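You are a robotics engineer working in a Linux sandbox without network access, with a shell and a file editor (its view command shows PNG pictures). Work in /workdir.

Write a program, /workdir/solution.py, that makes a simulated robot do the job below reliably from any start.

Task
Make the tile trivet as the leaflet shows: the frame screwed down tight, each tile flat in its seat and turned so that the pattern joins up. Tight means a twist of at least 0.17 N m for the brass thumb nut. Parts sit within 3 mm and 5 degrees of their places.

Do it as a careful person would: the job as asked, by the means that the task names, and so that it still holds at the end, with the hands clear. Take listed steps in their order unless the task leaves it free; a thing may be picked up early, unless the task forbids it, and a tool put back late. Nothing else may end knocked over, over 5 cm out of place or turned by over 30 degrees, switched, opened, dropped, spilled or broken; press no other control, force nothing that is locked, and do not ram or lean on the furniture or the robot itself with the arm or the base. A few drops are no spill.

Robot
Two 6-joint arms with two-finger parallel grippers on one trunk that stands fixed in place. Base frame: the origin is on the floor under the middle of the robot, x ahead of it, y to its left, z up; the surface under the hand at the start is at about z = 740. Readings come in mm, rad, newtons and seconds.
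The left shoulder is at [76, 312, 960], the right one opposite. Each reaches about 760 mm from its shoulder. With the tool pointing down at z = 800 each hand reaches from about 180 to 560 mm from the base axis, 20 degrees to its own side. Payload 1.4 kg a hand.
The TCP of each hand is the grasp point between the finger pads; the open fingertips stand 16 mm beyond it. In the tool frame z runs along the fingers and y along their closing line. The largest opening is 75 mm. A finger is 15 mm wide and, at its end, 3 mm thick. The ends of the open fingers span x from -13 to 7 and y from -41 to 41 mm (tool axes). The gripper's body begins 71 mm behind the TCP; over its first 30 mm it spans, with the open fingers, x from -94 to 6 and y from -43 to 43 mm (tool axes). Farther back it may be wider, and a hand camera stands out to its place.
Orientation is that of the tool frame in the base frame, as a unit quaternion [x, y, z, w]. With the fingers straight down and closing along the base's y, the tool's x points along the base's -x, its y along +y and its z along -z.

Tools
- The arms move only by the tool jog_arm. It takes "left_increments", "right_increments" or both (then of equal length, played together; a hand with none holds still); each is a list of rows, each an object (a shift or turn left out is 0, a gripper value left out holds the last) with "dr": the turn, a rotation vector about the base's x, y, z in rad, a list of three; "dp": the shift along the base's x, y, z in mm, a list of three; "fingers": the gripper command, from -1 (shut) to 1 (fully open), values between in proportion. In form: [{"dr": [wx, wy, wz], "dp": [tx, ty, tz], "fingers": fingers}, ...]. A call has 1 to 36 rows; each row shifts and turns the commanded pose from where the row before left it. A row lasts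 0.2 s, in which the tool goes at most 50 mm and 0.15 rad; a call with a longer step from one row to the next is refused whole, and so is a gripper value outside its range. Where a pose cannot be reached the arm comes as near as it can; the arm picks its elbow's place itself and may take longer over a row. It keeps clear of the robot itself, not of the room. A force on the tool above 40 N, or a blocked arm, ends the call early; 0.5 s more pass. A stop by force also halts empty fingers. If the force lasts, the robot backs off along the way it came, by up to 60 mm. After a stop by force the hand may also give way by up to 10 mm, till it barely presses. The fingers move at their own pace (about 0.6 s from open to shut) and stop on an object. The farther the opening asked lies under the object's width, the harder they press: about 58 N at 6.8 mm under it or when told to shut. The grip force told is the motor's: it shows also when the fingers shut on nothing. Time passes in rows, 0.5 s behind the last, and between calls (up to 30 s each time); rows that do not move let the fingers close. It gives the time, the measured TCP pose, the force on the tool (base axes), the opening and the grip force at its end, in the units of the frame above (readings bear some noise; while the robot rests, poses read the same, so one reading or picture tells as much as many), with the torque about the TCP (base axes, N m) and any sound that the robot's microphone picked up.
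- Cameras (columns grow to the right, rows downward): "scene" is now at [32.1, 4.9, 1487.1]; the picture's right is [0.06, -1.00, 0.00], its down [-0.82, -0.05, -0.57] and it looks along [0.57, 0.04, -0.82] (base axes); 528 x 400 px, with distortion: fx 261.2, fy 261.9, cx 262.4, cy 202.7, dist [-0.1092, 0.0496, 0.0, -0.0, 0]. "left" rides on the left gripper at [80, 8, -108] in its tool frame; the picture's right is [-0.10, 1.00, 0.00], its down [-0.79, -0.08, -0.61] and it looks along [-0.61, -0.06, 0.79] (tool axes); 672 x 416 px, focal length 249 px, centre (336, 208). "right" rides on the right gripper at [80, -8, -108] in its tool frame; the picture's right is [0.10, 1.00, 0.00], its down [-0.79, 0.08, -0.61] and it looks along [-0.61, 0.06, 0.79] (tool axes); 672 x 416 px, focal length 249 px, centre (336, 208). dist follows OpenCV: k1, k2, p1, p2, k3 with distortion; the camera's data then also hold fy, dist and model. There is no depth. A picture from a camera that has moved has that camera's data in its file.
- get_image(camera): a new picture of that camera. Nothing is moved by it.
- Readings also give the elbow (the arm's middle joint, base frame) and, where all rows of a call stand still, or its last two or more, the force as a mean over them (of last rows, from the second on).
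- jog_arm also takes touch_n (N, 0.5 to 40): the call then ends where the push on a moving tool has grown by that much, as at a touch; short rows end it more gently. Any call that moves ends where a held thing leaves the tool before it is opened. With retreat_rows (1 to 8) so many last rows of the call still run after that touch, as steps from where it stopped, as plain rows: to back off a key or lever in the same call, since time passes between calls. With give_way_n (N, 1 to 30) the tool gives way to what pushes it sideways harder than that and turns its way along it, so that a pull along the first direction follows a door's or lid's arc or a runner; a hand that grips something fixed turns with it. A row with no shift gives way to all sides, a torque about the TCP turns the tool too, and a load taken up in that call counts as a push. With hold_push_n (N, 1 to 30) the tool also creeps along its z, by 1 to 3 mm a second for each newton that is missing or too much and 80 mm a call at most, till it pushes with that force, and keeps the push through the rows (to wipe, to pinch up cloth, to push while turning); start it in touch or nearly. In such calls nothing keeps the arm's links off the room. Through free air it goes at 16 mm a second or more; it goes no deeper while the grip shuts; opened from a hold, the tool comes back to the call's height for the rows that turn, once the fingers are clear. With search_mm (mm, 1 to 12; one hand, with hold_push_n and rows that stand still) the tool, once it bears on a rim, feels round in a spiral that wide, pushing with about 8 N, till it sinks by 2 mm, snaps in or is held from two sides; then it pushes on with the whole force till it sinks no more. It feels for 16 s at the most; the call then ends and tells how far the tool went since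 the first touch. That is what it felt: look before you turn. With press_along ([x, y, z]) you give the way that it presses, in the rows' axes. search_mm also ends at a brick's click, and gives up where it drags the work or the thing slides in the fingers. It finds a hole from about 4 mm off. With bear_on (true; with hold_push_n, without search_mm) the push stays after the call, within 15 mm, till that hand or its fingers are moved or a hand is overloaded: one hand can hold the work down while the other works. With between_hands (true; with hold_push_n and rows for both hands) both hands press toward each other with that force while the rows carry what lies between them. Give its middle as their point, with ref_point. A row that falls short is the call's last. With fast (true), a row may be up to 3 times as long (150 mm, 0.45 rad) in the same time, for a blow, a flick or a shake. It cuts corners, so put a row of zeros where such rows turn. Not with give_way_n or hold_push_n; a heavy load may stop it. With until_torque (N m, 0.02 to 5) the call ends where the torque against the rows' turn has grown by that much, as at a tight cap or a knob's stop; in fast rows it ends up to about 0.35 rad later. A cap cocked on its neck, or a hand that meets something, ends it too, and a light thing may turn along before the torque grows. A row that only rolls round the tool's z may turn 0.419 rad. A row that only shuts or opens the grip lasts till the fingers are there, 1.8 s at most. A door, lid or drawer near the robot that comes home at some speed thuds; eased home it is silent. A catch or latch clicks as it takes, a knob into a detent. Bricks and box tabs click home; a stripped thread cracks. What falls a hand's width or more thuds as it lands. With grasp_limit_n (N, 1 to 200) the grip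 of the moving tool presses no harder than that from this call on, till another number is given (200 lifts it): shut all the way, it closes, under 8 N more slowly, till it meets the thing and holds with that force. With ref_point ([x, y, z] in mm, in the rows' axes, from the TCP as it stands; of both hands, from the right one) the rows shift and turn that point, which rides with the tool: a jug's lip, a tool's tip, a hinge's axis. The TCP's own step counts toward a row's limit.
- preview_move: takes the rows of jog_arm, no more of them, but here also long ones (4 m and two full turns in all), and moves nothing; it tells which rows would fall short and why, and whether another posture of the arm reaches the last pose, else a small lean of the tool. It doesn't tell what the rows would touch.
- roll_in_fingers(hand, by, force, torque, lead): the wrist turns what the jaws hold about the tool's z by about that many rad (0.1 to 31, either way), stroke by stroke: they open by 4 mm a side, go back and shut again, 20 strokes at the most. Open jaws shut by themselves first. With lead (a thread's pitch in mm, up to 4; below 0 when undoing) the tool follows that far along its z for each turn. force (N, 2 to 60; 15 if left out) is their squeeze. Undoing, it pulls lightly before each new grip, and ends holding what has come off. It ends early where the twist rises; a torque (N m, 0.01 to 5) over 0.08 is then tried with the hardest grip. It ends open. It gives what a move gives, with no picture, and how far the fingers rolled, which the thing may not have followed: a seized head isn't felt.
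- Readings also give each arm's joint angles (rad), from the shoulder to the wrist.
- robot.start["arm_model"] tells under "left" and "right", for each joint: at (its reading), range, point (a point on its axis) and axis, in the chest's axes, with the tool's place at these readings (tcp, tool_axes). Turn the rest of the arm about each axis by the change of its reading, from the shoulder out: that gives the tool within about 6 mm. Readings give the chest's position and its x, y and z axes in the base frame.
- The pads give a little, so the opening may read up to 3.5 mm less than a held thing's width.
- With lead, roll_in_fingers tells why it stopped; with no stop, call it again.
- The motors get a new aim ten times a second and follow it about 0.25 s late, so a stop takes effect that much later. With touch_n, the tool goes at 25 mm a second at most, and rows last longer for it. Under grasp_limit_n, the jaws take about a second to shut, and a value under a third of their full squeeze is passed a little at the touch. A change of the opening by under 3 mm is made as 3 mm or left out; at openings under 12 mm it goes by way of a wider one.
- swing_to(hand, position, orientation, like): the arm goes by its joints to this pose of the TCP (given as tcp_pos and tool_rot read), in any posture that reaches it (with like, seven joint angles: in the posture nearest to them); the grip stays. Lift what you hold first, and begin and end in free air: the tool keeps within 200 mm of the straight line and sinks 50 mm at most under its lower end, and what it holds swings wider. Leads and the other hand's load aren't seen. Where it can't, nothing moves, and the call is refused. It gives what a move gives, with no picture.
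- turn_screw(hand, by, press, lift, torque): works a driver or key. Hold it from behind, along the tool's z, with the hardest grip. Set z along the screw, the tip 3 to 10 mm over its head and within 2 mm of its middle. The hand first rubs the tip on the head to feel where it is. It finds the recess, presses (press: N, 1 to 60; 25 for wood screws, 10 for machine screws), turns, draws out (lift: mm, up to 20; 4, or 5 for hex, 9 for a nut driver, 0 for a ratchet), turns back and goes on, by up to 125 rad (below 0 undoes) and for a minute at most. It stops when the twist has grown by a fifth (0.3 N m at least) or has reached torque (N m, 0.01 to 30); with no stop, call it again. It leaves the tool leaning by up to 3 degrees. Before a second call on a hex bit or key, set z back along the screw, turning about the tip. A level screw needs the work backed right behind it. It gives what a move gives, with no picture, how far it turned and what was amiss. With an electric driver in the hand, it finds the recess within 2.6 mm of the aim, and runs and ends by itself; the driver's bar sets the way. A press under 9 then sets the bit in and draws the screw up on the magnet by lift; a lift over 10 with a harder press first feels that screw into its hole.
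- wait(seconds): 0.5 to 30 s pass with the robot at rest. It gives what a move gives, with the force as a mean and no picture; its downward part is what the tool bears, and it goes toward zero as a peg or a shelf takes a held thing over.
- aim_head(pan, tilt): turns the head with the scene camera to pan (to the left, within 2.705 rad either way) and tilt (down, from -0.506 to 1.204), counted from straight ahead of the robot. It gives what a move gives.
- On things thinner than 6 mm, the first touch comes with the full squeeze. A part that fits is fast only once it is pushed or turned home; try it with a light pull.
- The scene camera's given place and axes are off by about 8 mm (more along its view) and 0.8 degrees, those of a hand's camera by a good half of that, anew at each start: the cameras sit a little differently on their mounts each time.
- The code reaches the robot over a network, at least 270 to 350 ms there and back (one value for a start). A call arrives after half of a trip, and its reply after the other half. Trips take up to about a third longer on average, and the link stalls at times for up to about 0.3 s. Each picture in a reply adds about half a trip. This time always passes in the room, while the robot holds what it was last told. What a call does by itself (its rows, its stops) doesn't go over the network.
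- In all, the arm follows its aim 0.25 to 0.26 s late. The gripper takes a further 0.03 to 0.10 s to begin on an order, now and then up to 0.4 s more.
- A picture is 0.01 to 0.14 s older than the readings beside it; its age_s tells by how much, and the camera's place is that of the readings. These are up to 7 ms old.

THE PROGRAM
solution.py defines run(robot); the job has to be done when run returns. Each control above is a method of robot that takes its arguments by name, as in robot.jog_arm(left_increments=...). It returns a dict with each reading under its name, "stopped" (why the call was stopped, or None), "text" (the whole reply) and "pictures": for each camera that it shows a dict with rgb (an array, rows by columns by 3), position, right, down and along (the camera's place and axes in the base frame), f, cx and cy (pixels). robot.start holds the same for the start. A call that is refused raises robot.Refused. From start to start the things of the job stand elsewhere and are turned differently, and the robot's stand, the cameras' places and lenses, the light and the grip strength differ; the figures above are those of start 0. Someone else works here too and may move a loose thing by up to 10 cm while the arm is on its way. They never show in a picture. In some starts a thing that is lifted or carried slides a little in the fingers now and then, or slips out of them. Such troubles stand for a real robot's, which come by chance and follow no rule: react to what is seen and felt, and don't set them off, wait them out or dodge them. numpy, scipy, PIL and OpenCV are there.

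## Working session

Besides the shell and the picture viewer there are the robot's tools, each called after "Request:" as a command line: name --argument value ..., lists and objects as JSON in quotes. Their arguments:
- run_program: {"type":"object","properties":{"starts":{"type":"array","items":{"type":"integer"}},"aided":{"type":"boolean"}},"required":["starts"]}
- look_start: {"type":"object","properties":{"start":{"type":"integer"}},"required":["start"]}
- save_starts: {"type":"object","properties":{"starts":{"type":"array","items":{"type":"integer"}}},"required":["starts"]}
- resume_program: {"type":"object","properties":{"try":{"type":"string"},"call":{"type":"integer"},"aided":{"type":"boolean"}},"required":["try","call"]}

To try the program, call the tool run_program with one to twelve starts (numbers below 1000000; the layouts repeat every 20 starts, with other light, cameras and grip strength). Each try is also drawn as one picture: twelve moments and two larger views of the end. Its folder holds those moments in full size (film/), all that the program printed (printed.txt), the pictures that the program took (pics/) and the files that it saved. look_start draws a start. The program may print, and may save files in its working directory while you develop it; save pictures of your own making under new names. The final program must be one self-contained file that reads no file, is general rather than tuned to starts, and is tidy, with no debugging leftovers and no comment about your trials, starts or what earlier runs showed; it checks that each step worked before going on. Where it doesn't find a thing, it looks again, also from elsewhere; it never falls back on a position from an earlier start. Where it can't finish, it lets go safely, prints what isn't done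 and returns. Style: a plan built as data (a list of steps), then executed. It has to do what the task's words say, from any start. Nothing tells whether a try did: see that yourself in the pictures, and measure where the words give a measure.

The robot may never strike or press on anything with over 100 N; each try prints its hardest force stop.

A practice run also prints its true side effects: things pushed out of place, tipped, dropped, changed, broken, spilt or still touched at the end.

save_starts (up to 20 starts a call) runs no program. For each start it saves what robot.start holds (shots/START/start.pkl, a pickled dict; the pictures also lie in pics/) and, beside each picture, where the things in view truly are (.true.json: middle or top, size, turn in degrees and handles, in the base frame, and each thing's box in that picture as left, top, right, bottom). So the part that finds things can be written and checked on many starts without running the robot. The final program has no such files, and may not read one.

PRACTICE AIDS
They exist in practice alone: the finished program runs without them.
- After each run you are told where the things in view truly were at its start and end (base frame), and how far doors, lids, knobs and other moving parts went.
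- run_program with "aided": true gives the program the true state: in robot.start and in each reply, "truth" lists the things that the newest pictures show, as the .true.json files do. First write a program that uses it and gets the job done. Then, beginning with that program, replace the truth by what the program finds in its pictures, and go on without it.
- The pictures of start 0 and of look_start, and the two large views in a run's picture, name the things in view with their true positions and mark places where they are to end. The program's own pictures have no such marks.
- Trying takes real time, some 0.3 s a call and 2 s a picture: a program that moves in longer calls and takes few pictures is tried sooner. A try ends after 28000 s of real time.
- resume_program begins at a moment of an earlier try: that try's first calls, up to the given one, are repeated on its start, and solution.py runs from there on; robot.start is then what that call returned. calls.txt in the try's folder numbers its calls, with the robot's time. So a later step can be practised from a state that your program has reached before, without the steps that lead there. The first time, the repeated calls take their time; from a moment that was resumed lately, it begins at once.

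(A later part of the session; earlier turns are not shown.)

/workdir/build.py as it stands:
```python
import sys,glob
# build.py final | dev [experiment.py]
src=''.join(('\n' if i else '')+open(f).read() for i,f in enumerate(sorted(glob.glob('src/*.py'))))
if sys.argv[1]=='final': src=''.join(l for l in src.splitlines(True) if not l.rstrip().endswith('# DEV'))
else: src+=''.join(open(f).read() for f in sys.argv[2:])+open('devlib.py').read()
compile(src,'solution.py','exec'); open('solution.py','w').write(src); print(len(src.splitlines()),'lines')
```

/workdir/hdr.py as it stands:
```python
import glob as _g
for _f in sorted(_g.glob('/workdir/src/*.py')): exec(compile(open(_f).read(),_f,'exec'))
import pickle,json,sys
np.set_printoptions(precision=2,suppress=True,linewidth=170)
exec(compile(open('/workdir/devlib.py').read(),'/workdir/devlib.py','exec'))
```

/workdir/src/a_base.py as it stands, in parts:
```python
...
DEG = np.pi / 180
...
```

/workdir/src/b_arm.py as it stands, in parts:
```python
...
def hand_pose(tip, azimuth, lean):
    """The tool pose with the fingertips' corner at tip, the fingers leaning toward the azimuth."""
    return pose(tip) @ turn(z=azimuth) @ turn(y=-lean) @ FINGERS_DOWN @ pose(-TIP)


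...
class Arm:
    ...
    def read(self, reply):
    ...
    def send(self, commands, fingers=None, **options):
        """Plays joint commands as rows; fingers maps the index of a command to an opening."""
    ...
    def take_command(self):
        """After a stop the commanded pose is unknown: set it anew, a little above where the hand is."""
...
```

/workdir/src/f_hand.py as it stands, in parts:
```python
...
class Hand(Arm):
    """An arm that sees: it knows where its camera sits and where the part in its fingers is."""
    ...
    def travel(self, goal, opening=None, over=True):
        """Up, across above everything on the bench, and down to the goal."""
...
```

```bash
cd /workdir; grep -v "found\|cal " runs/009_start13/log.txt | sed -n 3,85p | cut -c1-130
```

```text
  36    81 calibration [ 13.9  12.9 -22.9 -35.   -8.   73.6  10.5  -9.5 -29.4 -14.    0.8] [-0.3 -0.4 -0.2 | -0.2 0.1 -0.0]
  36    81 TAKE light rail left lean44 side0 az0 tip[-27.1   0.   -2.9] final cost9.1
  39    94   with left lean44 side0 az1 tip[-27.1   0.   -2.9] final cost9.1 [517.9 -94.1 762.2 | -0.5 -0.0 0.9]
  41    96   tip off [-0.5 -1.6 2.4 | -0.3 0.3 -0.1]
  43    99   tip off [-0.7 -0.7 -2.8 | -0.4 0.2 -0.2]
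  45   102   tip off [3.1 3.3 -0.4 | 0.8 -1.2 0.7]
  47   104   tip off [-0.1 0.3 -0.1 | 1.1 -1.4 0.4]
  48   106   closed 23.1 52.3
  50   108   hold off [0.2 -0.0 0.4 | 1.1 1.4 -0.5] 23.1
  50   108 INSERT far rail rest 1.4624321208617748 slant 7.000000000000024
  52   116   at [-2.7 -5.1 20.3 | 5.1 -0.1 0.8] hold [-15.3 -0.2 33.1]
  54   118   at [-1.3 -2.2 25.7 | 7.0 -0.6 0.1] hold [-15.6 -0.1 33.3]
  56   121   at [-1.6 -4.8 20.2 | 7.0 -0.1 0.2] hold [-15.5 -0.1 33.5]
  58   123   at [-1.2 -2.9 21.8 | 6.5 -0.1 0.2] hold [-15.6 -0.1 33.5]
  60   126   at [-0.2 2.0 31.0 | 8.2 -0.2 -0.3] hold [-15.4 -0.3 33.5]
  62   128   at [0.3 -0.7 28.9 | 6.9 -0.4 -0.0] hold [-15.5 -0.5 33.6]
  64   130   weak board 0.61 1210
  64   130   at [2.2 -5.2 19.6 | 5.8 0.0 -0.3] hold [-15.5 -0.2 33.3]
  66   133   at [-2.6 0.3 25.5 | 7.6 0.7 0.5] hold [-15.6 -0.2 33.5]
  68   135   at [-1.6 -4.2 20.6 | 6.8 0.0 0.2] hold [-15.6 -0.1 33.3]
  70   138   weak board 0.58 1187
  70   138   at [3.5 0.9 26.6 | 7.0 0.1 -1.1] hold [-15.7 -0.3 33.5]
  72   140   board again 0.5
  72   140   at [0.4 4.3 29.1 | 7.8 -0.5 0.7] hold [-15.6 -0.3 33.4]
  74   143   at [-0.5 0.0 20.8 | 7.0 -0.2 0.5] hold [-15.6 0.0 33.3]
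  76   146   at [-1.0 -2.9 22.1 | 6.6 -0.0 0.1] hold [-15.6 0.0 33.3]
  78   148   at [-0.6 -2.3 22.6 | 6.8 -0.3 0.0] hold [-15.5 0.0 33.2]
  80   150   at [-0.4 -2.2 20.5 | 6.8 -0.2 0.1] hold [-15.5 0.1 33.3]
  82   153   at [-0.5 -2.3 20.7 | 6.8 -0.2 0.0] hold [-15.5 0.0 33.3]
  84   156   at [-0.1 -0.4 23.5 | 7.3 -0.3 -0.1] hold [-15.5 -0.1 33.3]
  86   158   at [1.1 0.6 22.0 | 7.7 0.5 0.3] hold [-15.9 -0.1 32.8]
  87   158   at [1.1 0.6 21.9 | 7.5 0.5 0.2] hold [-15.8 -0.1 32.9]
  89   161   at [0.0 -1.1 21.9 | 7.6 0.6 0.2] hold [-16.0 0.1 32.7]
  91   164   at [1.9 -5.0 20.3 | 6.6 -0.1 -0.3] hold [-16.0 -0.1 32.8]
  93   166   at [-1.1 -4.3 20.3 | 6.9 -0.1 0.0] hold [-15.9 -0.0 32.2]
  95   168   at [0.6 1.1 30.7 | 7.8 -0.3 0.0] hold [-16.2 -0.1 32.5]
  97   171   at [-0.5 -3.9 20.2 | 6.7 -0.1 -0.0] hold [-16.0 -0.1 32.4]
  99   174   at [-0.2 -3.8 23.8 | 6.6 -0.2 -0.0] hold [-16.2 -0.1 32.5]
 101   176   at [-0.4 -5.1 20.1 | 6.5 -0.1 -0.1] hold [-16.1 -0.2 32.3]
 103   179   at [-0.1 -3.5 20.2 | 6.4 -0.1 -0.1] hold [-16.1 -0.1 32.2]
 105   181   at [-1.1 -5.1 20.3 | 6.5 -0.1 0.0] hold [-16.2 -0.0 32.1]
 107   184   at [-0.8 -4.3 23.9 | 6.1 -0.1 0.0] hold [-16.4 -0.0 32.3]
 109   186   at [2.0 5.9 35.4 | 9.1 -0.8 -0.1] hold [-16.5 -0.3 32.6]
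 111   189   at [2.0 3.7 27.3 | 7.6 -0.3 -0.1] hold [-16.4 -0.0 32.2]
 113   192   at [1.7 -0.2 14.0 | 7.2 -0.3 -0.1] hold [-16.8 0.0 32.2]
 115   194   at [1.6 -1.0 8.5 | 7.3 0.1 -0.1] hold [-16.6 0.2 32.3]
 117   197   at [1.4 -1.4 10.7 | 7.0 0.2 -0.4] hold [-16.4 -0.3 32.3]
 119   200   at [0.8 -1.8 18.9 | 7.1 0.6 0.4] hold [-16.6 0.2 31.9]
 121   202   at [0.6 -1.7 18.7 | 7.0 0.4 -0.0] hold [-16.3 0.0 31.7]
 123   204   at [1.1 -1.2 16.0 | 7.5 0.1 0.0] hold [-16.8 0.2 31.8]
 125   207   at [2.6 -0.7 4.4 | 7.1 -0.1 0.3] hold [-17.6 0.7 32.5]
 128   212   at [1.8 -0.7 13.2 | 6.8 -1.0 -0.0] hold [-16.9 0.3 32.3]
 130   215   weak board 0.65 1169
 130   215   at [-1.0 0.7 12.0 | 7.4 -1.0 0.6] hold [-16.9 0.3 32.4]
 133   220   seated [-0.3 -0.9 -0.7 | -0.3 0.1 -0.2] 0.93
 133   220 TAKE light rail right lean22 side0 az0 tip[-30.1   0.   -2.9] final cost3.5
 136   232   with right lean22 side0 az1 tip[-30.1   0.   -2.9] final cost3.5 [520.3 -209.6 758.3 | -0.2 -0.1 0.6]
 138   234   tip off [-1.0 2.4 1.9 | 0.0 0.2 -0.0]
 140   237   tip off [-2.9 1.8 -1.7 | -0.2 0.4 -0.0]
 143   241   tip off [0.5 -0.5 -1.1 | -0.9 -0.4 -0.1]
 146   246   tip off [1.3 -0.2 -0.9 | -0.8 -0.6 -0.1]
 148   248   tip off [1.3 0.2 -0.9 | -0.7 -0.6 -0.3]
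 149   250   closed 23.1 52.2
 151   253   hold off [0.9 0.1 -0.9 | -0.6 0.6 0.3] 23.1
 151   253 INSERT near rail rest 0.0 slant 0.0
 153   260   at [0.4 -0.5 27.7 | 0.5 0.2 -0.4] hold [-22.1 0.2 23.6]
 154   260   at [0.3 -0.5 27.6 | 0.5 0.3 -0.5] hold [-22.0 0.2 23.6]
 156   262   at [0.3 -0.3 21.2 | 0.6 0.5 -0.2] hold [-21.9 0.2 23.8]
 158   265   at [1.4 -1.6 26.2 | -0.1 0.1 -0.1] hold [-22.0 0.2 23.7]
 160   267   at [-1.0 1.3 19.1 | 0.8 0.7 -0.1] hold [-22.0 0.2 23.6]
 162   270   at [-0.6 0.9 20.5 | 0.8 0.8 -0.0] hold [-21.9 0.2 23.8]
 164   272   at [-0.1 0.4 22.3 | 0.6 0.7 -0.0] hold [-21.9 0.2 23.8]
 166   275   at [-0.1 0.4 22.4 | 0.6 0.7 -0.0] hold [-21.9 0.2 23.7]
 168   277   at [-0.1 0.4 22.5 | 0.7 0.6 -0.1] hold [-21.9 0.2 23.7]
 170   280   at [-0.0 0.5 22.4 | 0.8 0.6 -0.1] hold [-22.0 0.2 23.7]
 172   282   at [3.4 -3.6 21.1 | -0.5 -0.0 0.6] hold [-22.0 0.2 23.7]
 173   282   at [3.4 -3.6 21.0 | -0.4 0.0 0.6] hold [-21.9 0.2 23.7]
 175   285   at [-0.6 0.8 28.0 | 0.5 0.6 0.2] hold [-21.9 0.1 23.8]
 177   288   at [1.0 -1.0 27.9 | 0.2 0.2 -0.1] hold [-21.9 0.1 23.7]
 178   288   at [1.1 -1.0 27.9 | 0.3 0.2 -0.1] hold [-22.0 0.1 23.6]
 180   291   at [-0.2 0.5 21.6 | 0.7 0.8 0.1] hold [-21.9 0.2 23.8]
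 182   293   at [-0.2 0.5 21.7 | 0.8 0.8 0.1] hold [-21.9 0.2 23.8]
 184   296   at [0.0 0.2 21.7 | 0.8 0.7 0.1] hold [-21.9 0.2 23.8]
```

```bash
cd /workdir; cat > t.py <<'E'
exec(open('hdr.py').read())
for d,a,b in (('009_start0',48,82),('009_start13',154,200)):
  R=pickle.load(open(f'runs/{d}/rec.pkl','rb'))
  for n,h,q0,c,q1,e in R['moves']:
    if a<n<b and len(c)==5:
        f=lambda v:' '.join(f'{x*1000:5.1f}' if abs(x)>2e-4 else '    .' for x in v)
        print(n,'want',f(c[-1]-q0),'| lead',f(c[-2]-c[-1]),'| got',f(q1-q0))
  print(np.round(q1,2))
E
python3 t.py
```

```text
49 want   5.8     .     . -13.6     .  -4.0 | lead   7.0     .     . -22.0     . -13.0 | got   3.3   5.2  -8.8   2.9  -0.5  -5.8
51 want     .     .     . -19.0   9.7   4.6 | lead     .     .     . -25.6  19.0  13.0 | got  -1.3  -7.4 -14.3 -14.5   3.4   3.8
53 want     .  13.2     .   7.5   4.0     . | lead     .  35.3     .  22.0  22.6     . | got   0.6   9.4  11.4   8.7   2.2  -0.4
55 want     .     .     . -10.9   4.1     . | lead     .     .     . -28.3  23.7     . | got  -0.8   1.6  -0.5  -2.1   6.9     .
57 want     .     .     . -11.5     .     . | lead     .     .     . -31.9     .     . | got  -0.5  -1.0   3.6  -2.0     .  -0.4
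59 want     .  -4.3     .  -7.5  -3.8     . | lead     . -45.6     . -35.5 -19.0     . | got   1.2  -0.6  -4.4 -11.4  -6.2   1.0
61 want     .  -4.9     .   5.1     .     . | lead     . -47.8     .  21.3     .     . | got   0.5  -6.3  -6.6  17.4   0.6   0.5
63 want   7.7     .     .   2.2 -26.6     . | lead   8.5     .     .  17.7 -17.6     . | got   6.6  -3.5 -35.8  15.4 -29.4     .
65 want     .  22.8     .   7.6   5.7     . | lead     .  37.6     .  14.1  22.0     . | got  -0.2  26.5  -9.5  12.3   3.2  -0.3
68 want  -0.3 -26.1  71.5 -56.9   5.2  -0.2 | lead  -0.5 -47.3  15.2 -35.5  23.8  -0.5 | got  -1.6 -22.0  72.3 -57.6   7.1   0.4
70 want     .  -4.8     .   6.8  -2.3   4.2 | lead     . -46.8     .  11.3 -15.9  13.5 | got   1.7  -4.5 -16.1  11.9  -0.9   1.2
72 want     .  11.8     .  13.2  -4.3     . | lead     .  35.4     .   8.3 -16.7     . | got   1.1  18.6 -12.8   8.4  -0.7  -0.4
74 want     .  -5.0     .   5.7     .   4.4 | lead     . -47.1     .  11.2     .  15.3 | got  -1.6  -2.1 -29.8  25.4  -0.9   0.3
76 want     .  10.5     .     .  -2.7     . | lead     .  31.9     .     . -18.9     . | got  -0.6  22.4 -16.5   6.7  -2.4     .
78 want     .  -3.3     .     .   2.6     . | lead     . -49.0     .     .  23.5     . | got  -0.3 -18.1  18.0   0.7     .     .
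80 want     .   6.1     .  -9.8     .     . | lead     .  28.3     . -33.2     .     . | got   0.5  24.1 -26.7  -0.9  -0.6   0.6
[ 0.3  1.4  0.4  0.9  0.7 -1.2]
155 want     .   8.9     .  -3.3     .  -8.6 | lead     .  33.6     . -28.9     . -13.2 | got   1.4  12.9   0.6  -8.2   1.9  -4.0
157 want     .  -3.8     .   4.5     .  -3.7 | lead     . -43.5     .  22.0     . -16.0 | got   0.4  -9.4   1.1     .  -0.4  -1.7
159 want     .   5.4     .   4.3     .     . | lead     .  31.3     .  24.7     .     . | got   1.7  12.7  -0.3   5.4     .  -0.5
161 want     .  -7.9     .     .     .     . | lead     . -40.2     .     .     .     . | got   0.8  -2.5  -1.3     .   0.3   0.7
163 want     .  -5.3     .     .     .     . | lead     . -43.4     .     .     .     . | got     .  -2.2  -2.1   1.3     .     .
165 want     .     .     .     .     .     . | lead     .     .     .     .     .     . | got  -0.3   0.3     .  -0.2     .     .
167 want     .     .     .     .     .     . | lead     .     .     .     .     .     . | got  -0.8  -1.3   2.2  -1.6     .  -0.3
169 want     .     .     .     .     .     . | lead     .     .     .     .     .     . | got   0.4     .     .     .  -0.9     .
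171 want     .  12.9     .  -9.8     . -10.3 | lead     .  27.7     . -26.0     . -17.2 | got  -0.6   4.6  -0.3 -20.6   0.9 -13.2
174 want     . -12.2     .  26.9     .  10.1 | lead     . -45.2     .  24.0     .  10.7 | got  -1.2 -15.4  -1.5  33.0   0.8   6.8
176 want     .   4.5     .  -7.5     .   3.4 | lead     .  31.3     . -22.4     .  12.7 | got  -0.3   3.0  -2.0  -9.6     .   5.9
179 want     .   8.9     .     .     .  -2.4 | lead     .  32.2     .     .     . -15.5 | got   0.7  11.0     .   0.2  -0.6  -4.1
181 want     .  -2.9     .     .     .     . | lead     . -43.3     .     .     .     . | got   1.9  -3.3   5.0  -3.0  -0.9   0.9
183 want     .     .     .  -2.7     .   2.1 | lead     .     .     . -21.1     .  11.2 | got  -0.4   0.4     .  -2.1   0.9  -1.4
185 want     .     .     .     .     .     . | lead     .     .     .     .     .     . | got   0.3     .     .   0.5     .     .
187 want     .  -2.6     .     .     .     . | lead     . -43.1     .     .     .     . | got     .  -1.5   2.2  -1.3  -0.9   1.4
189 want     .  -2.5     .     .     .     . | lead     . -43.7     .     .     .     . | got   1.1   0.9  -2.5   0.9   1.0     .
191 want     .     .     .     .     .     . | lead     .     .     .     .     .     . | got   0.5   0.6  -0.8   0.6  -0.2  -0.4
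193 want     .     .     .     .     .     . | lead     .     .     .     .     .     . | got  -0.3  -0.2   0.8  -0.2     .     .
195 want     .     .     .     .     .     . | lead     .     .     .     .     .     . | got     .     .     .     .     .     .
197 want     .     .     .  -2.1     .     . | lead     .     .     . -21.5     .     . | got     .     .     .     .     .     .
198 want     .  11.6     .  -9.8  -2.7     . | lead     .  31.0     . -22.7 -19.6     . | got  -1.1   1.1   1.9  -6.2  -0.5   0.4
[ 0.8  1.   1.   0.9  0.1 -0.9]
```

```bash
cd /workdir; cat > t.py <<'E'
exec(open('hdr.py').read())
R=pickle.load(open('runs/009_start13/rec.pkl','rb'))
for i in range(162,172):
    n,k,r=R['calls'][i]
    if n=='jog_arm': print(i+1,r['right_tcp_pos'],r['right_tool_rot'],r['right_joint angles'],r['right_contact_force'])
    else: print(i+1,'   pic',r['pictures']['right']['position'],r['pictures']['right']['along'])
L=pickle.load(open('runs/004_start0/rec.pkl','rb')); print(len(L))
prev=None;rows={}
for h,qc,rep,pic in L:
    qc=np.array(qc); q=np.array(rep[h+'_joint angles'])
    if prev is not None and prev[0]==h:
        d=qc-prev[1]; j=np.abs(d).argmax()
        if (np.abs(d)>1e-4).sum()==1: rows.setdefault((h,j),[]).append(f'{d[j]*1000:.0f}>{(q-prev[2])[j]*1000:.0f}')
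    prev=(h,qc,q)
for k,v in rows.items(): print(k,' '.join(v))
E
python3 t.py
```

```text
163 [447.8, 46.3, 798.2] [0.718, -0.672, -0.136, -0.12] [0.698, 1.038, 0.0, 0.981, 0.908, 1.272, -0.906] [-0.2, -1.2, -0.3]
164    pic [464.1 -64.7 870.2] [-0.1  0.8 -0.5]
165 [448.0, 46.2, 798.1] [0.718, -0.672, -0.136, -0.12] [0.698, 1.038, 0.0, 0.981, 0.908, 1.272, -0.906] [-1.6, -1.2, -1.2]
166    pic [464.3 -64.8 870.2] [-0.1  0.8 -0.5]
167 [448.2, 45.8, 798.2] [0.718, -0.672, -0.136, -0.121] [0.698, 1.038, 0.0, 0.983, 0.906, 1.272, -0.906] [0.0, 1.0, 0.1]
168    pic [464.3 -65.2 870.2] [-0.1  0.8 -0.5]
169 [448.1, 45.8, 798.1] [0.718, -0.672, -0.135, -0.121] [0.698, 1.038, 0.0, 0.983, 0.906, 1.272, -0.906] [1.4, 0.6, -0.5]
170    pic [464.3 -65.2 870.2] [-0.1  0.8 -0.5]
171 [452.1, 48.5, 796.5] [0.722, -0.666, -0.134, -0.13] [0.698, 1.044, 0.0, 0.983, 0.885, 1.272, -0.92] [-0.5, -0.6, -0.5]
172    pic [468.8 -63.  867.5] [-0.1  0.8 -0.5]
186
('left', np.int64(0)) 70>59 -70>-68 -70>-70 70>68
('left', np.int64(1)) -49>-4 49>2 49>18 -49>0
('left', np.int64(3)) 49>40 -49>-31 -49>-51 49>19
('left', np.int64(4)) 70>44 -70>-16 -70>-82 70>17
('left', np.int64(5)) 70>40 -70>-33 -70>-66 70>26
('left', np.int64(6)) 70>41 -70>-37 -70>-66 70>31
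('right', np.int64(0)) 70>59 -70>-66 -70>-72 70>65
('right', np.int64(1)) -49>-2 49>2 49>29 -49>0
('right', np.int64(3)) 49>50 -49>-21 -49>-49 49>27
('right', np.int64(4)) 70>28 -70>-9 -70>-71 70>9
('right', np.int64(5)) 70>37 -70>-28 -70>-70 70>28
('right', np.int64(6)) 70>45 -70>-38 -70>-70 70>35
```

```bash
cd /workdir; cat > e2.py <<'E'

def experiment(robot):
    h=Hand(robot,'right'); h.take_command(); out=[]; rng=np.random.default_rng(0)
    def go(cs,tag):
        h.send(cs); out.append((tag,np.array(cs),h.q.copy(),h.reply['right_joint angles'],h.reply['right_contact_force']))
    T=hand_pose((520,-60,830),.3,25*DEG); h.travel(T); c0=h.command.copy()
    for j,amp,st in ((1,60,3),(2,42,3),(3,42,3),(4,36,3),(0,18,2)):
        e=np.eye(6)[j]*1e-3
        go([c0-amp*e]*3,('start',j))
        for a in list(range(-amp,amp+1,st))+list(range(amp,-amp-1,-st)):
            go([c0+a*e],('stair',j,a))
        go([c0]*2,('back',j))
    for j,w,top in ((1,35,22),(2,17,22),(3,22,22)):
        e=np.eye(6)[j]*1e-3; pos=0
        for k in range(36):
            s=1 if k%2==0 else -1; a=s*(w+rng.uniform(2,top)); mode=(k//2)%3
            ramp=[[a]*3,[a*.8,a*.87,a*.93,a,a,a],[a*.8,a]+[a]*8][mode]
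            go([c0+x*e for x in ramp]+[c0],('jump',j,a,mode))
    pickle.dump((c0,out),open('id.pkl','wb'))
E
python3 build.py dev e2.py
```

```text
1620 lines
```

Request:
run_program --starts '[13,0]'

```text
start 13: the program ran to its end; ended at 577 s after 406 calls; force stops 0; side effects: none; picture: runs/010_start13/film.png
truly, at the start (base frame, mm): light frame rail middle [533.0, -93.0, 760.0], turned 0.0 degrees; light frame rail middle [533.0, -205.0, 760.0], turned 0.0 degrees; dark frame rail middle [533.0, -149.0, 760.0], turned 0.0 degrees; dark frame rail middle [533.0, -261.0, 760.0], turned 0.0 degrees; middle tile middle [448.0, 258.0, 754.0], turned -86.0 degrees; edge tile middle [423.0, 489.0, 754.0], turned -73.0 degrees; edge tile middle [257.0, 377.0, 746.0], turned -72.0 degrees; edge tile middle [530.0, 303.0, 754.0], turned -151.0 degrees; edge tile middle [650.0, 223.0, 754.0], turned -67.0 degrees; corner tile middle [454.0, 380.0, 754.0], turned -87.0 degrees; corner tile middle [530.0, 430.0, 754.0], turned -87.0 degrees; corner tile middle [694.0, 353.0, 754.0], turned 71.0 degrees; corner tile middle [631.0, 501.0, 754.0], turned 142.0 degrees; brass thumb nut middle [399.0, -197.0, 748.0], turned -73.0 degrees; brass thumb nut middle [373.0, -391.0, 748.0], turned 173.0 degrees; brass thumb nut middle [662.0, -317.0, 756.0], turned 134.0 degrees
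truly, at the end (base frame, mm): light frame rail middle [533.0, -93.0, 760.0], turned 0.0 degrees; light frame rail middle [533.0, -205.0, 760.0], turned 0.0 degrees; dark frame rail middle [533.0, -149.0, 760.0], turned 0.0 degrees; dark frame rail middle [533.0, -261.0, 760.0], turned 0.0 degrees; middle tile middle [448.0, 258.0, 754.0], turned -86.0 degrees; edge tile middle [423.0, 489.0, 754.0], turned -73.0 degrees; edge tile middle [257.0, 377.0, 746.0], turned -72.0 degrees; edge tile middle [530.0, 303.0, 754.0], turned -151.0 degrees; edge tile middle [650.0, 223.0, 754.0], turned -67.0 degrees; corner tile middle [454.0, 380.0, 754.0], turned -87.0 degrees; corner tile middle [530.0, 430.0, 754.0], turned -87.0 degrees; corner tile middle [694.0, 353.0, 754.0], turned 71.0 degrees; corner tile middle [631.0, 501.0, 754.0], turned 142.0 degrees; brass thumb nut middle [399.0, -197.0, 748.0], turned -73.0 degrees; brass thumb nut middle [662.0, -317.0, 756.0], turned 134.0 degrees; brass thumb nut middle [675.0, -238.0, 756.0], turned 120.0 degrees
calls 406 time 576.5 cpu 1

start 0: the program ran to its end; ended at 565 s after 406 calls; force stops 0; side effects: none; picture: runs/010_start0/film.png
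truly, at the start (base frame, mm): light frame rail middle [533.0, -143.0, 760.0], turned 0.0 degrees; light frame rail middle [533.0, -255.0, 760.0], turned 0.0 degrees; dark frame rail middle [533.0, -199.0, 760.0], turned 0.0 degrees; dark frame rail middle [533.0, -311.0, 760.0], turned 0.0 degrees; middle tile middle [466.0, 195.0, 754.0], turned 91.0 degrees; edge tile middle [364.0, 341.0, 746.0], turned -4.0 degrees; edge tile middle [505.0, 303.0, 754.0], turned -94.0 degrees; edge tile middle [530.0, 208.0, 754.0], turned -178.0 degrees; edge tile middle [631.0, 179.0, 754.0], turned -75.0 degrees; corner tile middle [528.0, 480.0, 752.0], turned -139.0 degrees; corner tile middle [490.0, 392.0, 754.0], turned -80.0 degrees; corner tile middle [691.0, 287.0, 754.0], turned 180.0 degrees; corner tile middle [574.0, 368.0, 754.0], turned -9.0 degrees; brass thumb nut middle [441.0, -407.0, 756.0], turned -55.0 degrees; brass thumb nut middle [512.0, -416.0, 756.0], turned 60.0 degrees; brass thumb nut middle [590.0, -398.0, 756.0], turned 38.0 degrees
truly, at the end (base frame, mm): light frame rail middle [533.0, -143.0, 760.0], turned 0.0 degrees; light frame rail middle [533.0, -255.0, 760.0], turned 0.0 degrees; dark frame rail middle [533.0, -199.0, 760.0], turned 0.0 degrees; dark frame rail middle [533.0, -311.0, 760.0], turned 0.0 degrees; middle tile middle [466.0, 195.0, 754.0], turned 91.0 degrees; edge tile middle [364.0, 341.0, 746.0], turned -4.0 degrees; edge tile middle [505.0, 303.0, 754.0], turned -94.0 degrees; edge tile middle [530.0, 208.0, 754.0], turned -178.0 degrees; edge tile middle [631.0, 179.0, 754.0], turned -75.0 degrees; corner tile middle [528.0, 480.0, 752.0], turned -139.0 degrees; corner tile middle [490.0, 392.0, 754.0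], turned -80.0 degrees; corner tile middle [691.0, 287.0, 754.0], turned 180.0 degrees; corner tile middle [574.0, 368.0, 754.0], turned -9.0 degrees; trivet base middle [533.0, 25.0, 763.0], turned -90.0 degrees; grey work board middle [573.0, 25.0, 747.0], turned -90.0 degrees; tile trivet leaflet middle [843.0, 25.0, 873.0], turned -90.0 degrees
calls 406 time 564.4 cpu 1
```

```bash
cd /workdir; ls; wc -l src/*.py; cat e2.py
```

```text
build.py
cal1.pkl
calF.pkl
calib.py
devlib.py
e1.py
e2.py
ex1.py
ex2.py
ex3.py
ex4.py
ex5.py
exlib.py
hdr.py
kin.py
kin0.py
lag.py
mm.py
models0.py
mont.py
o1.txt
o2.txt
ov.py
pics
runs
shots
solution.py
src
start0
t.py
t2.py
tr.py
v
   74 src/a_base.py
  235 src/b_arm.py
  374 src/c_render.py
  118 src/d_models.py
   66 src/e_spot.py
  116 src/f_hand.py
  193 src/g_route.py
   27 src/h_plan.py
  157 src/i_eyes.py
  180 src/j_work.py
    3 src/k_run.py
 1543 total

def experiment(robot):
    h=Hand(robot,'right'); h.take_command(); out=[]; rng=np.random.default_rng(0)
    def go(cs,tag):
        h.send(cs); out.append((tag,np.array(cs),h.q.copy(),h.reply['right_joint angles'],h.reply['right_contact_force']))
    T=hand_pose((520,-60,830),.3,25*DEG); h.travel(T); c0=h.command.copy()
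    for j,amp,st in ((1,60,3),(2,42,3),(3,42,3),(4,36,3),(0,18,2)):
        e=np.eye(6)[j]*1e-3
        go([c0-amp*e]*3,('start',j))
        for a in list(range(-amp,amp+1,st))+list(range(amp,-amp-1,-st)):
            go([c0+a*e],('stair',j,a))
        go([c0]*2,('back',j))
    for j,w,top in ((1,35,22),(2,17,22),(3,22,22)):
        e=np.eye(6)[j]*1e-3; pos=0
        for k in range(36):
            s=1 if k%2==0 else -1; a=s*(w+rng.uniform(2,top)); mode=(k//2)%3
            ramp=[[a]*3,[a*.8,a*.87,a*.93,a,a,a],[a*.8,a]+[a]*8][mode]
            go([c0+x*e for x in ramp]+[c0],('jump',j,a,mode))
    pickle.dump((c0,out),open('id.pkl','wb'))
```

```bash
cd /workdir; cat src/a_base.py src/b_arm.py
```

```text
"""Builds the tile trivet: rails, thumb nuts and tiles, each guided by the hand cameras."""
import functools
import itertools
from dataclasses import dataclass, field

import cv2
import numpy as np
from numpy.lib.stride_tricks import sliding_window_view
from scipy.optimize import least_squares
from scipy.spatial import ConvexHull
from scipy.spatial.transform import Rotation

# ---------------------------------------------------------------- poses (4 x 4, mm)

DEG = np.pi / 180


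def pose(p=(0, 0, 0), R=None):
    T = np.eye(4)
    T[:3, 3] = p
    if R is not None:
        T[:3, :3] = R
    return T


def shift(x=0.0, y=0.0, z=0.0):
    return pose((x, y, z))


def turn(x=0.0, y=0.0, z=0.0):
    return pose(R=cv2.Rodrigues(np.array([x, y, z], float))[0])


def inv(T):
    return pose(-T[:3, :3].T @ T[:3, 3], T[:3, :3].T)


def apply(T, points):
    return np.asarray(points, float) @ T[:3, :3].T + T[:3, 3]


def rotvec(R):
    return Rotation.from_matrix(R[:3, :3]).as_rotvec()


def gap(A, B):
    """Shift and turn that take pose B to pose A, in the axes that both are given in."""
    return np.r_[A[:3, 3] - B[:3, 3], rotvec(A[:3, :3] @ B[:3, :3].T)]


def moved(T, d):
    """The inverse of gap: T shifted by d[:3] and turned about its own origin by d[3:]."""
    return pose(T[:3, 3] + d[:3], turn(*d[3:])[:3, :3] @ T[:3, :3])


def blend(A, B, t):
    return moved(A, gap(B, A) * t)


def yaw_of(T):
    return np.arctan2(T[1, 0] - T[0, 1], T[0, 0] + T[1, 1])


def tilt_of(T):
    return np.arccos(np.clip(T[2, 2], -1, 1))


def wrap(a, period=2 * np.pi):
    return (a + period / 2) % period - period / 2


def norm(v):
    return float(np.linalg.norm(v))


# ---------------------------------------------------------------- arm geometry
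# Joints: base yaw, shoulder, elbow, wrist pitch, wrist side, roll.

SIDE = {"left": 1.0, "right": -1.0}
UPPER_ARM, FOREARM, ELBOW_BEND = 264.0, float(np.hypot(245, 60)), float(np.arctan2(60, 245))
WRIST, HAND, TCP_OFFSET, SHOULDER_OFFSET = 74.05, 166.3, 44.0, 20.0
JOINT_LOW = np.array([-2.5, -1.5, 0.40, -1.53, -1.53, -2.05])
JOINT_HIGH = np.array([2.5, 2.05, 3.05, 1.53, 1.53, 2.05])
FINGERS_DOWN = turn(y=np.pi)
TIP = np.array([6.0, 0.0, 16.0])  # the corner of the fingertips that is lowest when the hand leans outward
FULL_OPENING = 75.0


def base_of(name):
    return np.array([60.0, 300.0 * SIDE[name], 960.0])


def forward(name, q):
    fore, lean = q[1] + q[2] - ELBOW_BEND, np.pi - q[1] - q[2] - q[3]
    out = SHOULDER_OFFSET + UPPER_ARM * np.sin(q[1]) + FOREARM * np.sin(fore) + WRIST * np.sin(lean)
    up = UPPER_ARM * np.cos(q[1]) + FOREARM * np.cos(fore) - WRIST * np.cos(lean)
    R = (turn(z=q[0]) @ turn(y=-lean) @ turn(x=q[4]) @ FINGERS_DOWN @ turn(z=q[5]))[:3, :3]
    return pose(base_of(name) + [out * np.cos(q[0]), out * np.sin(q[0]), up] + R @ [TCP_OFFSET, 0, HAND], R)


def inverse(name, T):
    """Joint angles for a tool pose; the elbow comes out straight where the pose is too far away."""
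    wrist = T[:3, 3] - T[:3, :3] @ [TCP_OFFSET, 0, HAND] - base_of(name)
    yaw = np.arctan2(wrist[1], wrist[0])
    local = turn(z=-yaw) @ T
    side, lean = np.arcsin(np.clip(local[1, 2], -1, 1)), np.arctan2(local[0, 2], -local[2, 2])
    roll = yaw_of((turn(y=-lean) @ turn(x=side) @ FINGERS_DOWN).T @ pose(R=local[:3, :3]))
    out = np.hypot(wrist[0], wrist[1]) - SHOULDER_OFFSET - WRIST * np.sin(lean)
    up = wrist[2] + WRIST * np.cos(lean)
    bend = np.arccos(np.clip((out ** 2 + up ** 2 - UPPER_ARM ** 2 - FOREARM ** 2) / (2 * UPPER_ARM * FOREARM), -1, 1))
    shoulder = np.arctan2(out, up) - np.arctan2(FOREARM * np.sin(bend), UPPER_ARM + FOREARM * np.cos(bend))
    elbow = bend + ELBOW_BEND
    return np.array([yaw, shoulder, elbow, np.pi - lean - shoulder - elbow, side, roll])


def joint_margin(q):
    return float(min((q - JOINT_LOW).min(), (JOINT_HIGH - q).min()))


def jacobian(pose_of, q):
    T = pose_of(q)
    return np.column_stack([gap(pose_of(q + 1e-5 * axis), T) / 1e-5 for axis in np.eye(6)])


def hand_pose(tip, azimuth, lean):
    """The tool pose with the fingertips' corner at tip, the fingers leaning toward the azimuth."""
    return pose(tip) @ turn(z=azimuth) @ turn(y=-lean) @ FINGERS_DOWN @ pose(-TIP)


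def bearing(name, point):
    d = np.asarray(point)[:2] - base_of(name)[:2]
    return np.arctan2(d[1], d[0])


def gravity_load(q):
    """The weight's moment on shoulder and elbow, as a share of that of the outstretched arm."""
    fore = np.sin(q[1] + q[2] - ELBOW_BEND)
    return np.array([0.55 * np.sin(q[1]) + 0.45 * np.sin(fore), fore])


# ---------------------------------------------------------------- moving a soft arm with friction

FRICTION = np.array([[7, 10, 14, 22, 19, 13], [7, 13, 19, 22, 19, 13]]) * 1e-3  # rad trailed, going up and down
LOAD_FRICTION = np.outer([28e-3, 36e-3], np.eye(6)[1])  # added at the shoulder under the full weight
RUNNING_FRICTION = np.array([3, 2, 2, 5, 6, 6]) * 1e-3  # added in long moves
SCATTER = np.array([2.0, 2.5, 7.0, 2.0, 2.0, 2.0]) * 1e-3  # how exactly a joint makes a small step
STIFFNESS = np.array([80.0, 80.0, 80.0, 10.0, 10.0, 10.0]) * 1e3  # N mm / rad
SUBSETS = [np.array(s) for s in itertools.product((False, True), repeat=6) if any(s)]


class Trouble(Exception):
    """A step did not work out; the plan may try it again."""


class Lost(Trouble):
    """A part is not where it was believed to be."""


class Arm:
    """One arm: its readings, its calibration, and moves that allow for the joints' friction."""

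    def __init__(self, robot, name):
        self.robot, self.name = robot, name
        self.calibration = np.zeros(11)  # joint zeros, sag of shoulder and elbow, shift of the base
        self.extra_lag = np.zeros((2, 6))  # learnt, for each direction
        self.read(robot.start)
        self.command = self.q.copy()

    def read(self, reply):
        s = SIDE[self.name]
        a = np.array(reply[self.name + "_joint angles"])
        q = np.array([-s * a[0], a[1], a[3], a[4], s * (a[5] - np.pi / 2), -s * a[6]])
        told = pose(reply[self.name + "_tcp_pos"], Rotation.from_quat(reply[self.name + "_tool_rot"]).as_matrix())
        weight = 1 / np.array([0.1, 0.1, 0.1, 1e-3, 1e-3, 1e-3])
        J = jacobian(lambda j: forward(self.name, j), q) * weight[:, None]
        self.q = q + np.linalg.solve(J.T @ J + np.eye(6) / 1e-3 ** 2, J.T @ (gap(told, forward(self.name, q)) * weight))
        self.opening = reply[self.name + "_opening"]
        self.reply = reply

    def true_pose(self, q, calibration=None):
        c = self.calibration if calibration is None else calibration
        return pose(c[8:]) @ forward(self.name, q + self.joint_errors(q, c))

    @staticmethod
    def joint_errors(q, c):
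        return c[:6] + np.r_[0, c[6:8] * gravity_load(q), 0, 0, 0]

    @property
    def tool(self):
        return self.true_pose(self.q)

    def joints_for(self, T):
        q = inverse(self.name, pose(-self.calibration[8:]) @ T)
        return q - self.joint_errors(q - self.calibration[:6], self.calibration)

    def margin(self, T):
        """How far (rad) the joints stay from their ends, with the command that holds them there."""
        true_bend = inverse(self.name, pose(-self.calibration[8:]) @ T)[2]
        return min(joint_margin(self.joints_for(T)) - 0.03, true_bend - JOINT_LOW[2])

    def lead(self, q, direction):
        """How far the command has to run ahead of joints that move in these directions."""
        width = FRICTION + LOAD_FRICTION * abs(gravity_load(q)[0]) + self.extra_lag
        return direction * np.where(direction > 0, width[0], width[1])

    def send(self, commands, fingers=None, **options):
        """Plays joint commands as rows; fingers maps the index of a command to an opening."""
        rows, last = [], self.command
        for index, command in enumerate(commands):
            command = np.clip(command, JOINT_LOW, JOINT_HIGH)
            whole = gap(forward(self.name, command), forward(self.name, last))
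            count = int(max(norm(whole[:3]) / 45, norm(whole[3:]) / 0.14)) + 1
            poses = [forward(self.name, q) for q in np.linspace(last, command, count + 1)]
            steps = [gap(b, a) for a, b in zip(poses, poses[1:])]
            new = [{"dp": d[:3].tolist(), "dr": d[3:].tolist()} for d in steps]
            if fingers and index in fingers:
                new[0]["fingers"] = float(np.clip(2 * fingers[index] / FULL_OPENING - 1, -1, 1))
            rows += new
            last = command
        self.command = last
        for first in range(0, len(rows), 36):
            self.read(self.robot.jog_arm(**{self.name + "_increments": rows[first:first + 36]}, **options))
            if self.reply["stopped"]:
                why = self.reply["stopped"]
                self.take_command()
                raise Trouble(f"the {self.name} arm was stopped: {why}")

    def take_command(self):
        """After a stop the commanded pose is unknown: set it anew, a little above where the hand is."""
        self.command = self.q.copy()
        for lift in (10, 30, 0):
            q = np.clip(inverse(self.name, shift(z=lift) @ forward(self.name, self.q)), JOINT_LOW + 0.05, JOINT_HIGH - 0.05)
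            T = forward(self.name, q)
            try:
                self.read(self.robot.swing_to(hand=self.name, position=T[:3, 3].tolist(),
                                              orientation=Rotation.from_matrix(T[:3, :3]).as_quat().tolist()))
            except self.robot.Refused:
                continue
            self.command = q
            return

    def leading(self, path, start):
        """Commands that make the joints follow the path from start on."""
        steps = np.diff([start] + list(path), axis=0)
        running = RUNNING_FRICTION * np.clip(np.abs(steps).sum(0) / 0.12, 0, 1)
        directions = np.clip(steps / 1.5e-3, -1, 1)
        return [q + self.lead(q, direction) + running * direction for q, direction in zip(path, directions)]

    def line(self, start, goal, step=40.0, spin=0.13):
        """Joint waypoints along a straight line of the tool, slower toward its end."""
        whole = gap(goal, start)
        count = max(norm(whole[:3]) / step, norm(whole[3:]) / spin, 1e-3)
        ease = [count - left for left in (0.75, 0.2) if left < count]
        marks = (list(np.linspace(0, ease[0], int(np.ceil(ease[0])) + 1)[1:-1]) if ease else []) + ease + [count]
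        return [self.joints_for(blend(start, goal, mark / count)) for mark in marks]

    def follow(self, path, opening=None, opening_at=0):
        """Runs along joint waypoints and leaves the command where it holds the joints still."""
        commands = self.leading(path, self.q)
        self.send(commands + [commands[-1]] * 2 + [path[-1]], None if opening is None else {opening_at: opening})

    def nudge(self, change):
        """A small step of some joints while the others stay stuck; learns how far they trail."""
        start, direction = self.q, np.sign(change)
        lead = self.lead(start, direction)
        goal = start + change
        self.send([start + 0.8 * lead, goal + lead, goal + lead, goal + lead, goal])
        short = np.clip((goal - self.q) * direction, -6e-3, 6e-3)
        self.extra_lag[0] += 0.6 * short * (direction > 0)
        self.extra_lag[1] += 0.6 * short * (direction < 0)
        self.extra_lag = np.clip(self.extra_lag, -0.6 * FRICTION - 4e-3, 0.6 * FRICTION + 6e-3)

    def best_step(self, goal, part, weight):
        """The joint step expected to leave the least weighted error of a point that the hand carries."""
        error = weight @ gap(goal @ part, self.tool @ part)
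        J = weight @ jacobian(lambda q: self.true_pose(q) @ part, self.q)
        noise = (J ** 2).sum(0) * SCATTER ** 2
        best = (error @ error, np.zeros(6))
        for used in SUBSETS:
            A = J[:, used]
            step = np.linalg.solve(A.T @ A + np.eye(used.sum()) * 0.03 / 0.03 ** 2, A.T @ error)
            cost = norm(error - A @ step) ** 2 + noise[used].sum()
            if cost < best[0]:
                best = (cost, np.zeros(6))
                best[1][used] = step
        return best[1]

    def miss(self, goal, part, weight):
        return float(np.abs(weight @ gap(goal @ part, self.tool @ part)).max())

    def settle(self, goal, weight, part=pose(TIP), tries=5):
        """Brings the tool to the goal, going by the readings, till the weighted error is under one."""
        for _ in range(tries):
            if self.miss(goal, part, weight) < 1:
                return True
            step = self.best_step(goal, part, weight)
            if not step.any():
                break
            self.nudge(step)
        return self.miss(goal, part, weight) < 1

    def set_fingers(self, opening, rows=3, **options):
        self.send([self.command] * rows, {0: opening}, **options)


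def tolerance(frame, mm, degrees):
    """Weights for errors, from what is allowed along and about the axes of a frame."""
    return np.diag(1 / np.r_[mm, np.array(degrees) * DEG]) @ np.kron(np.eye(2), frame[:3, :3].T)
```

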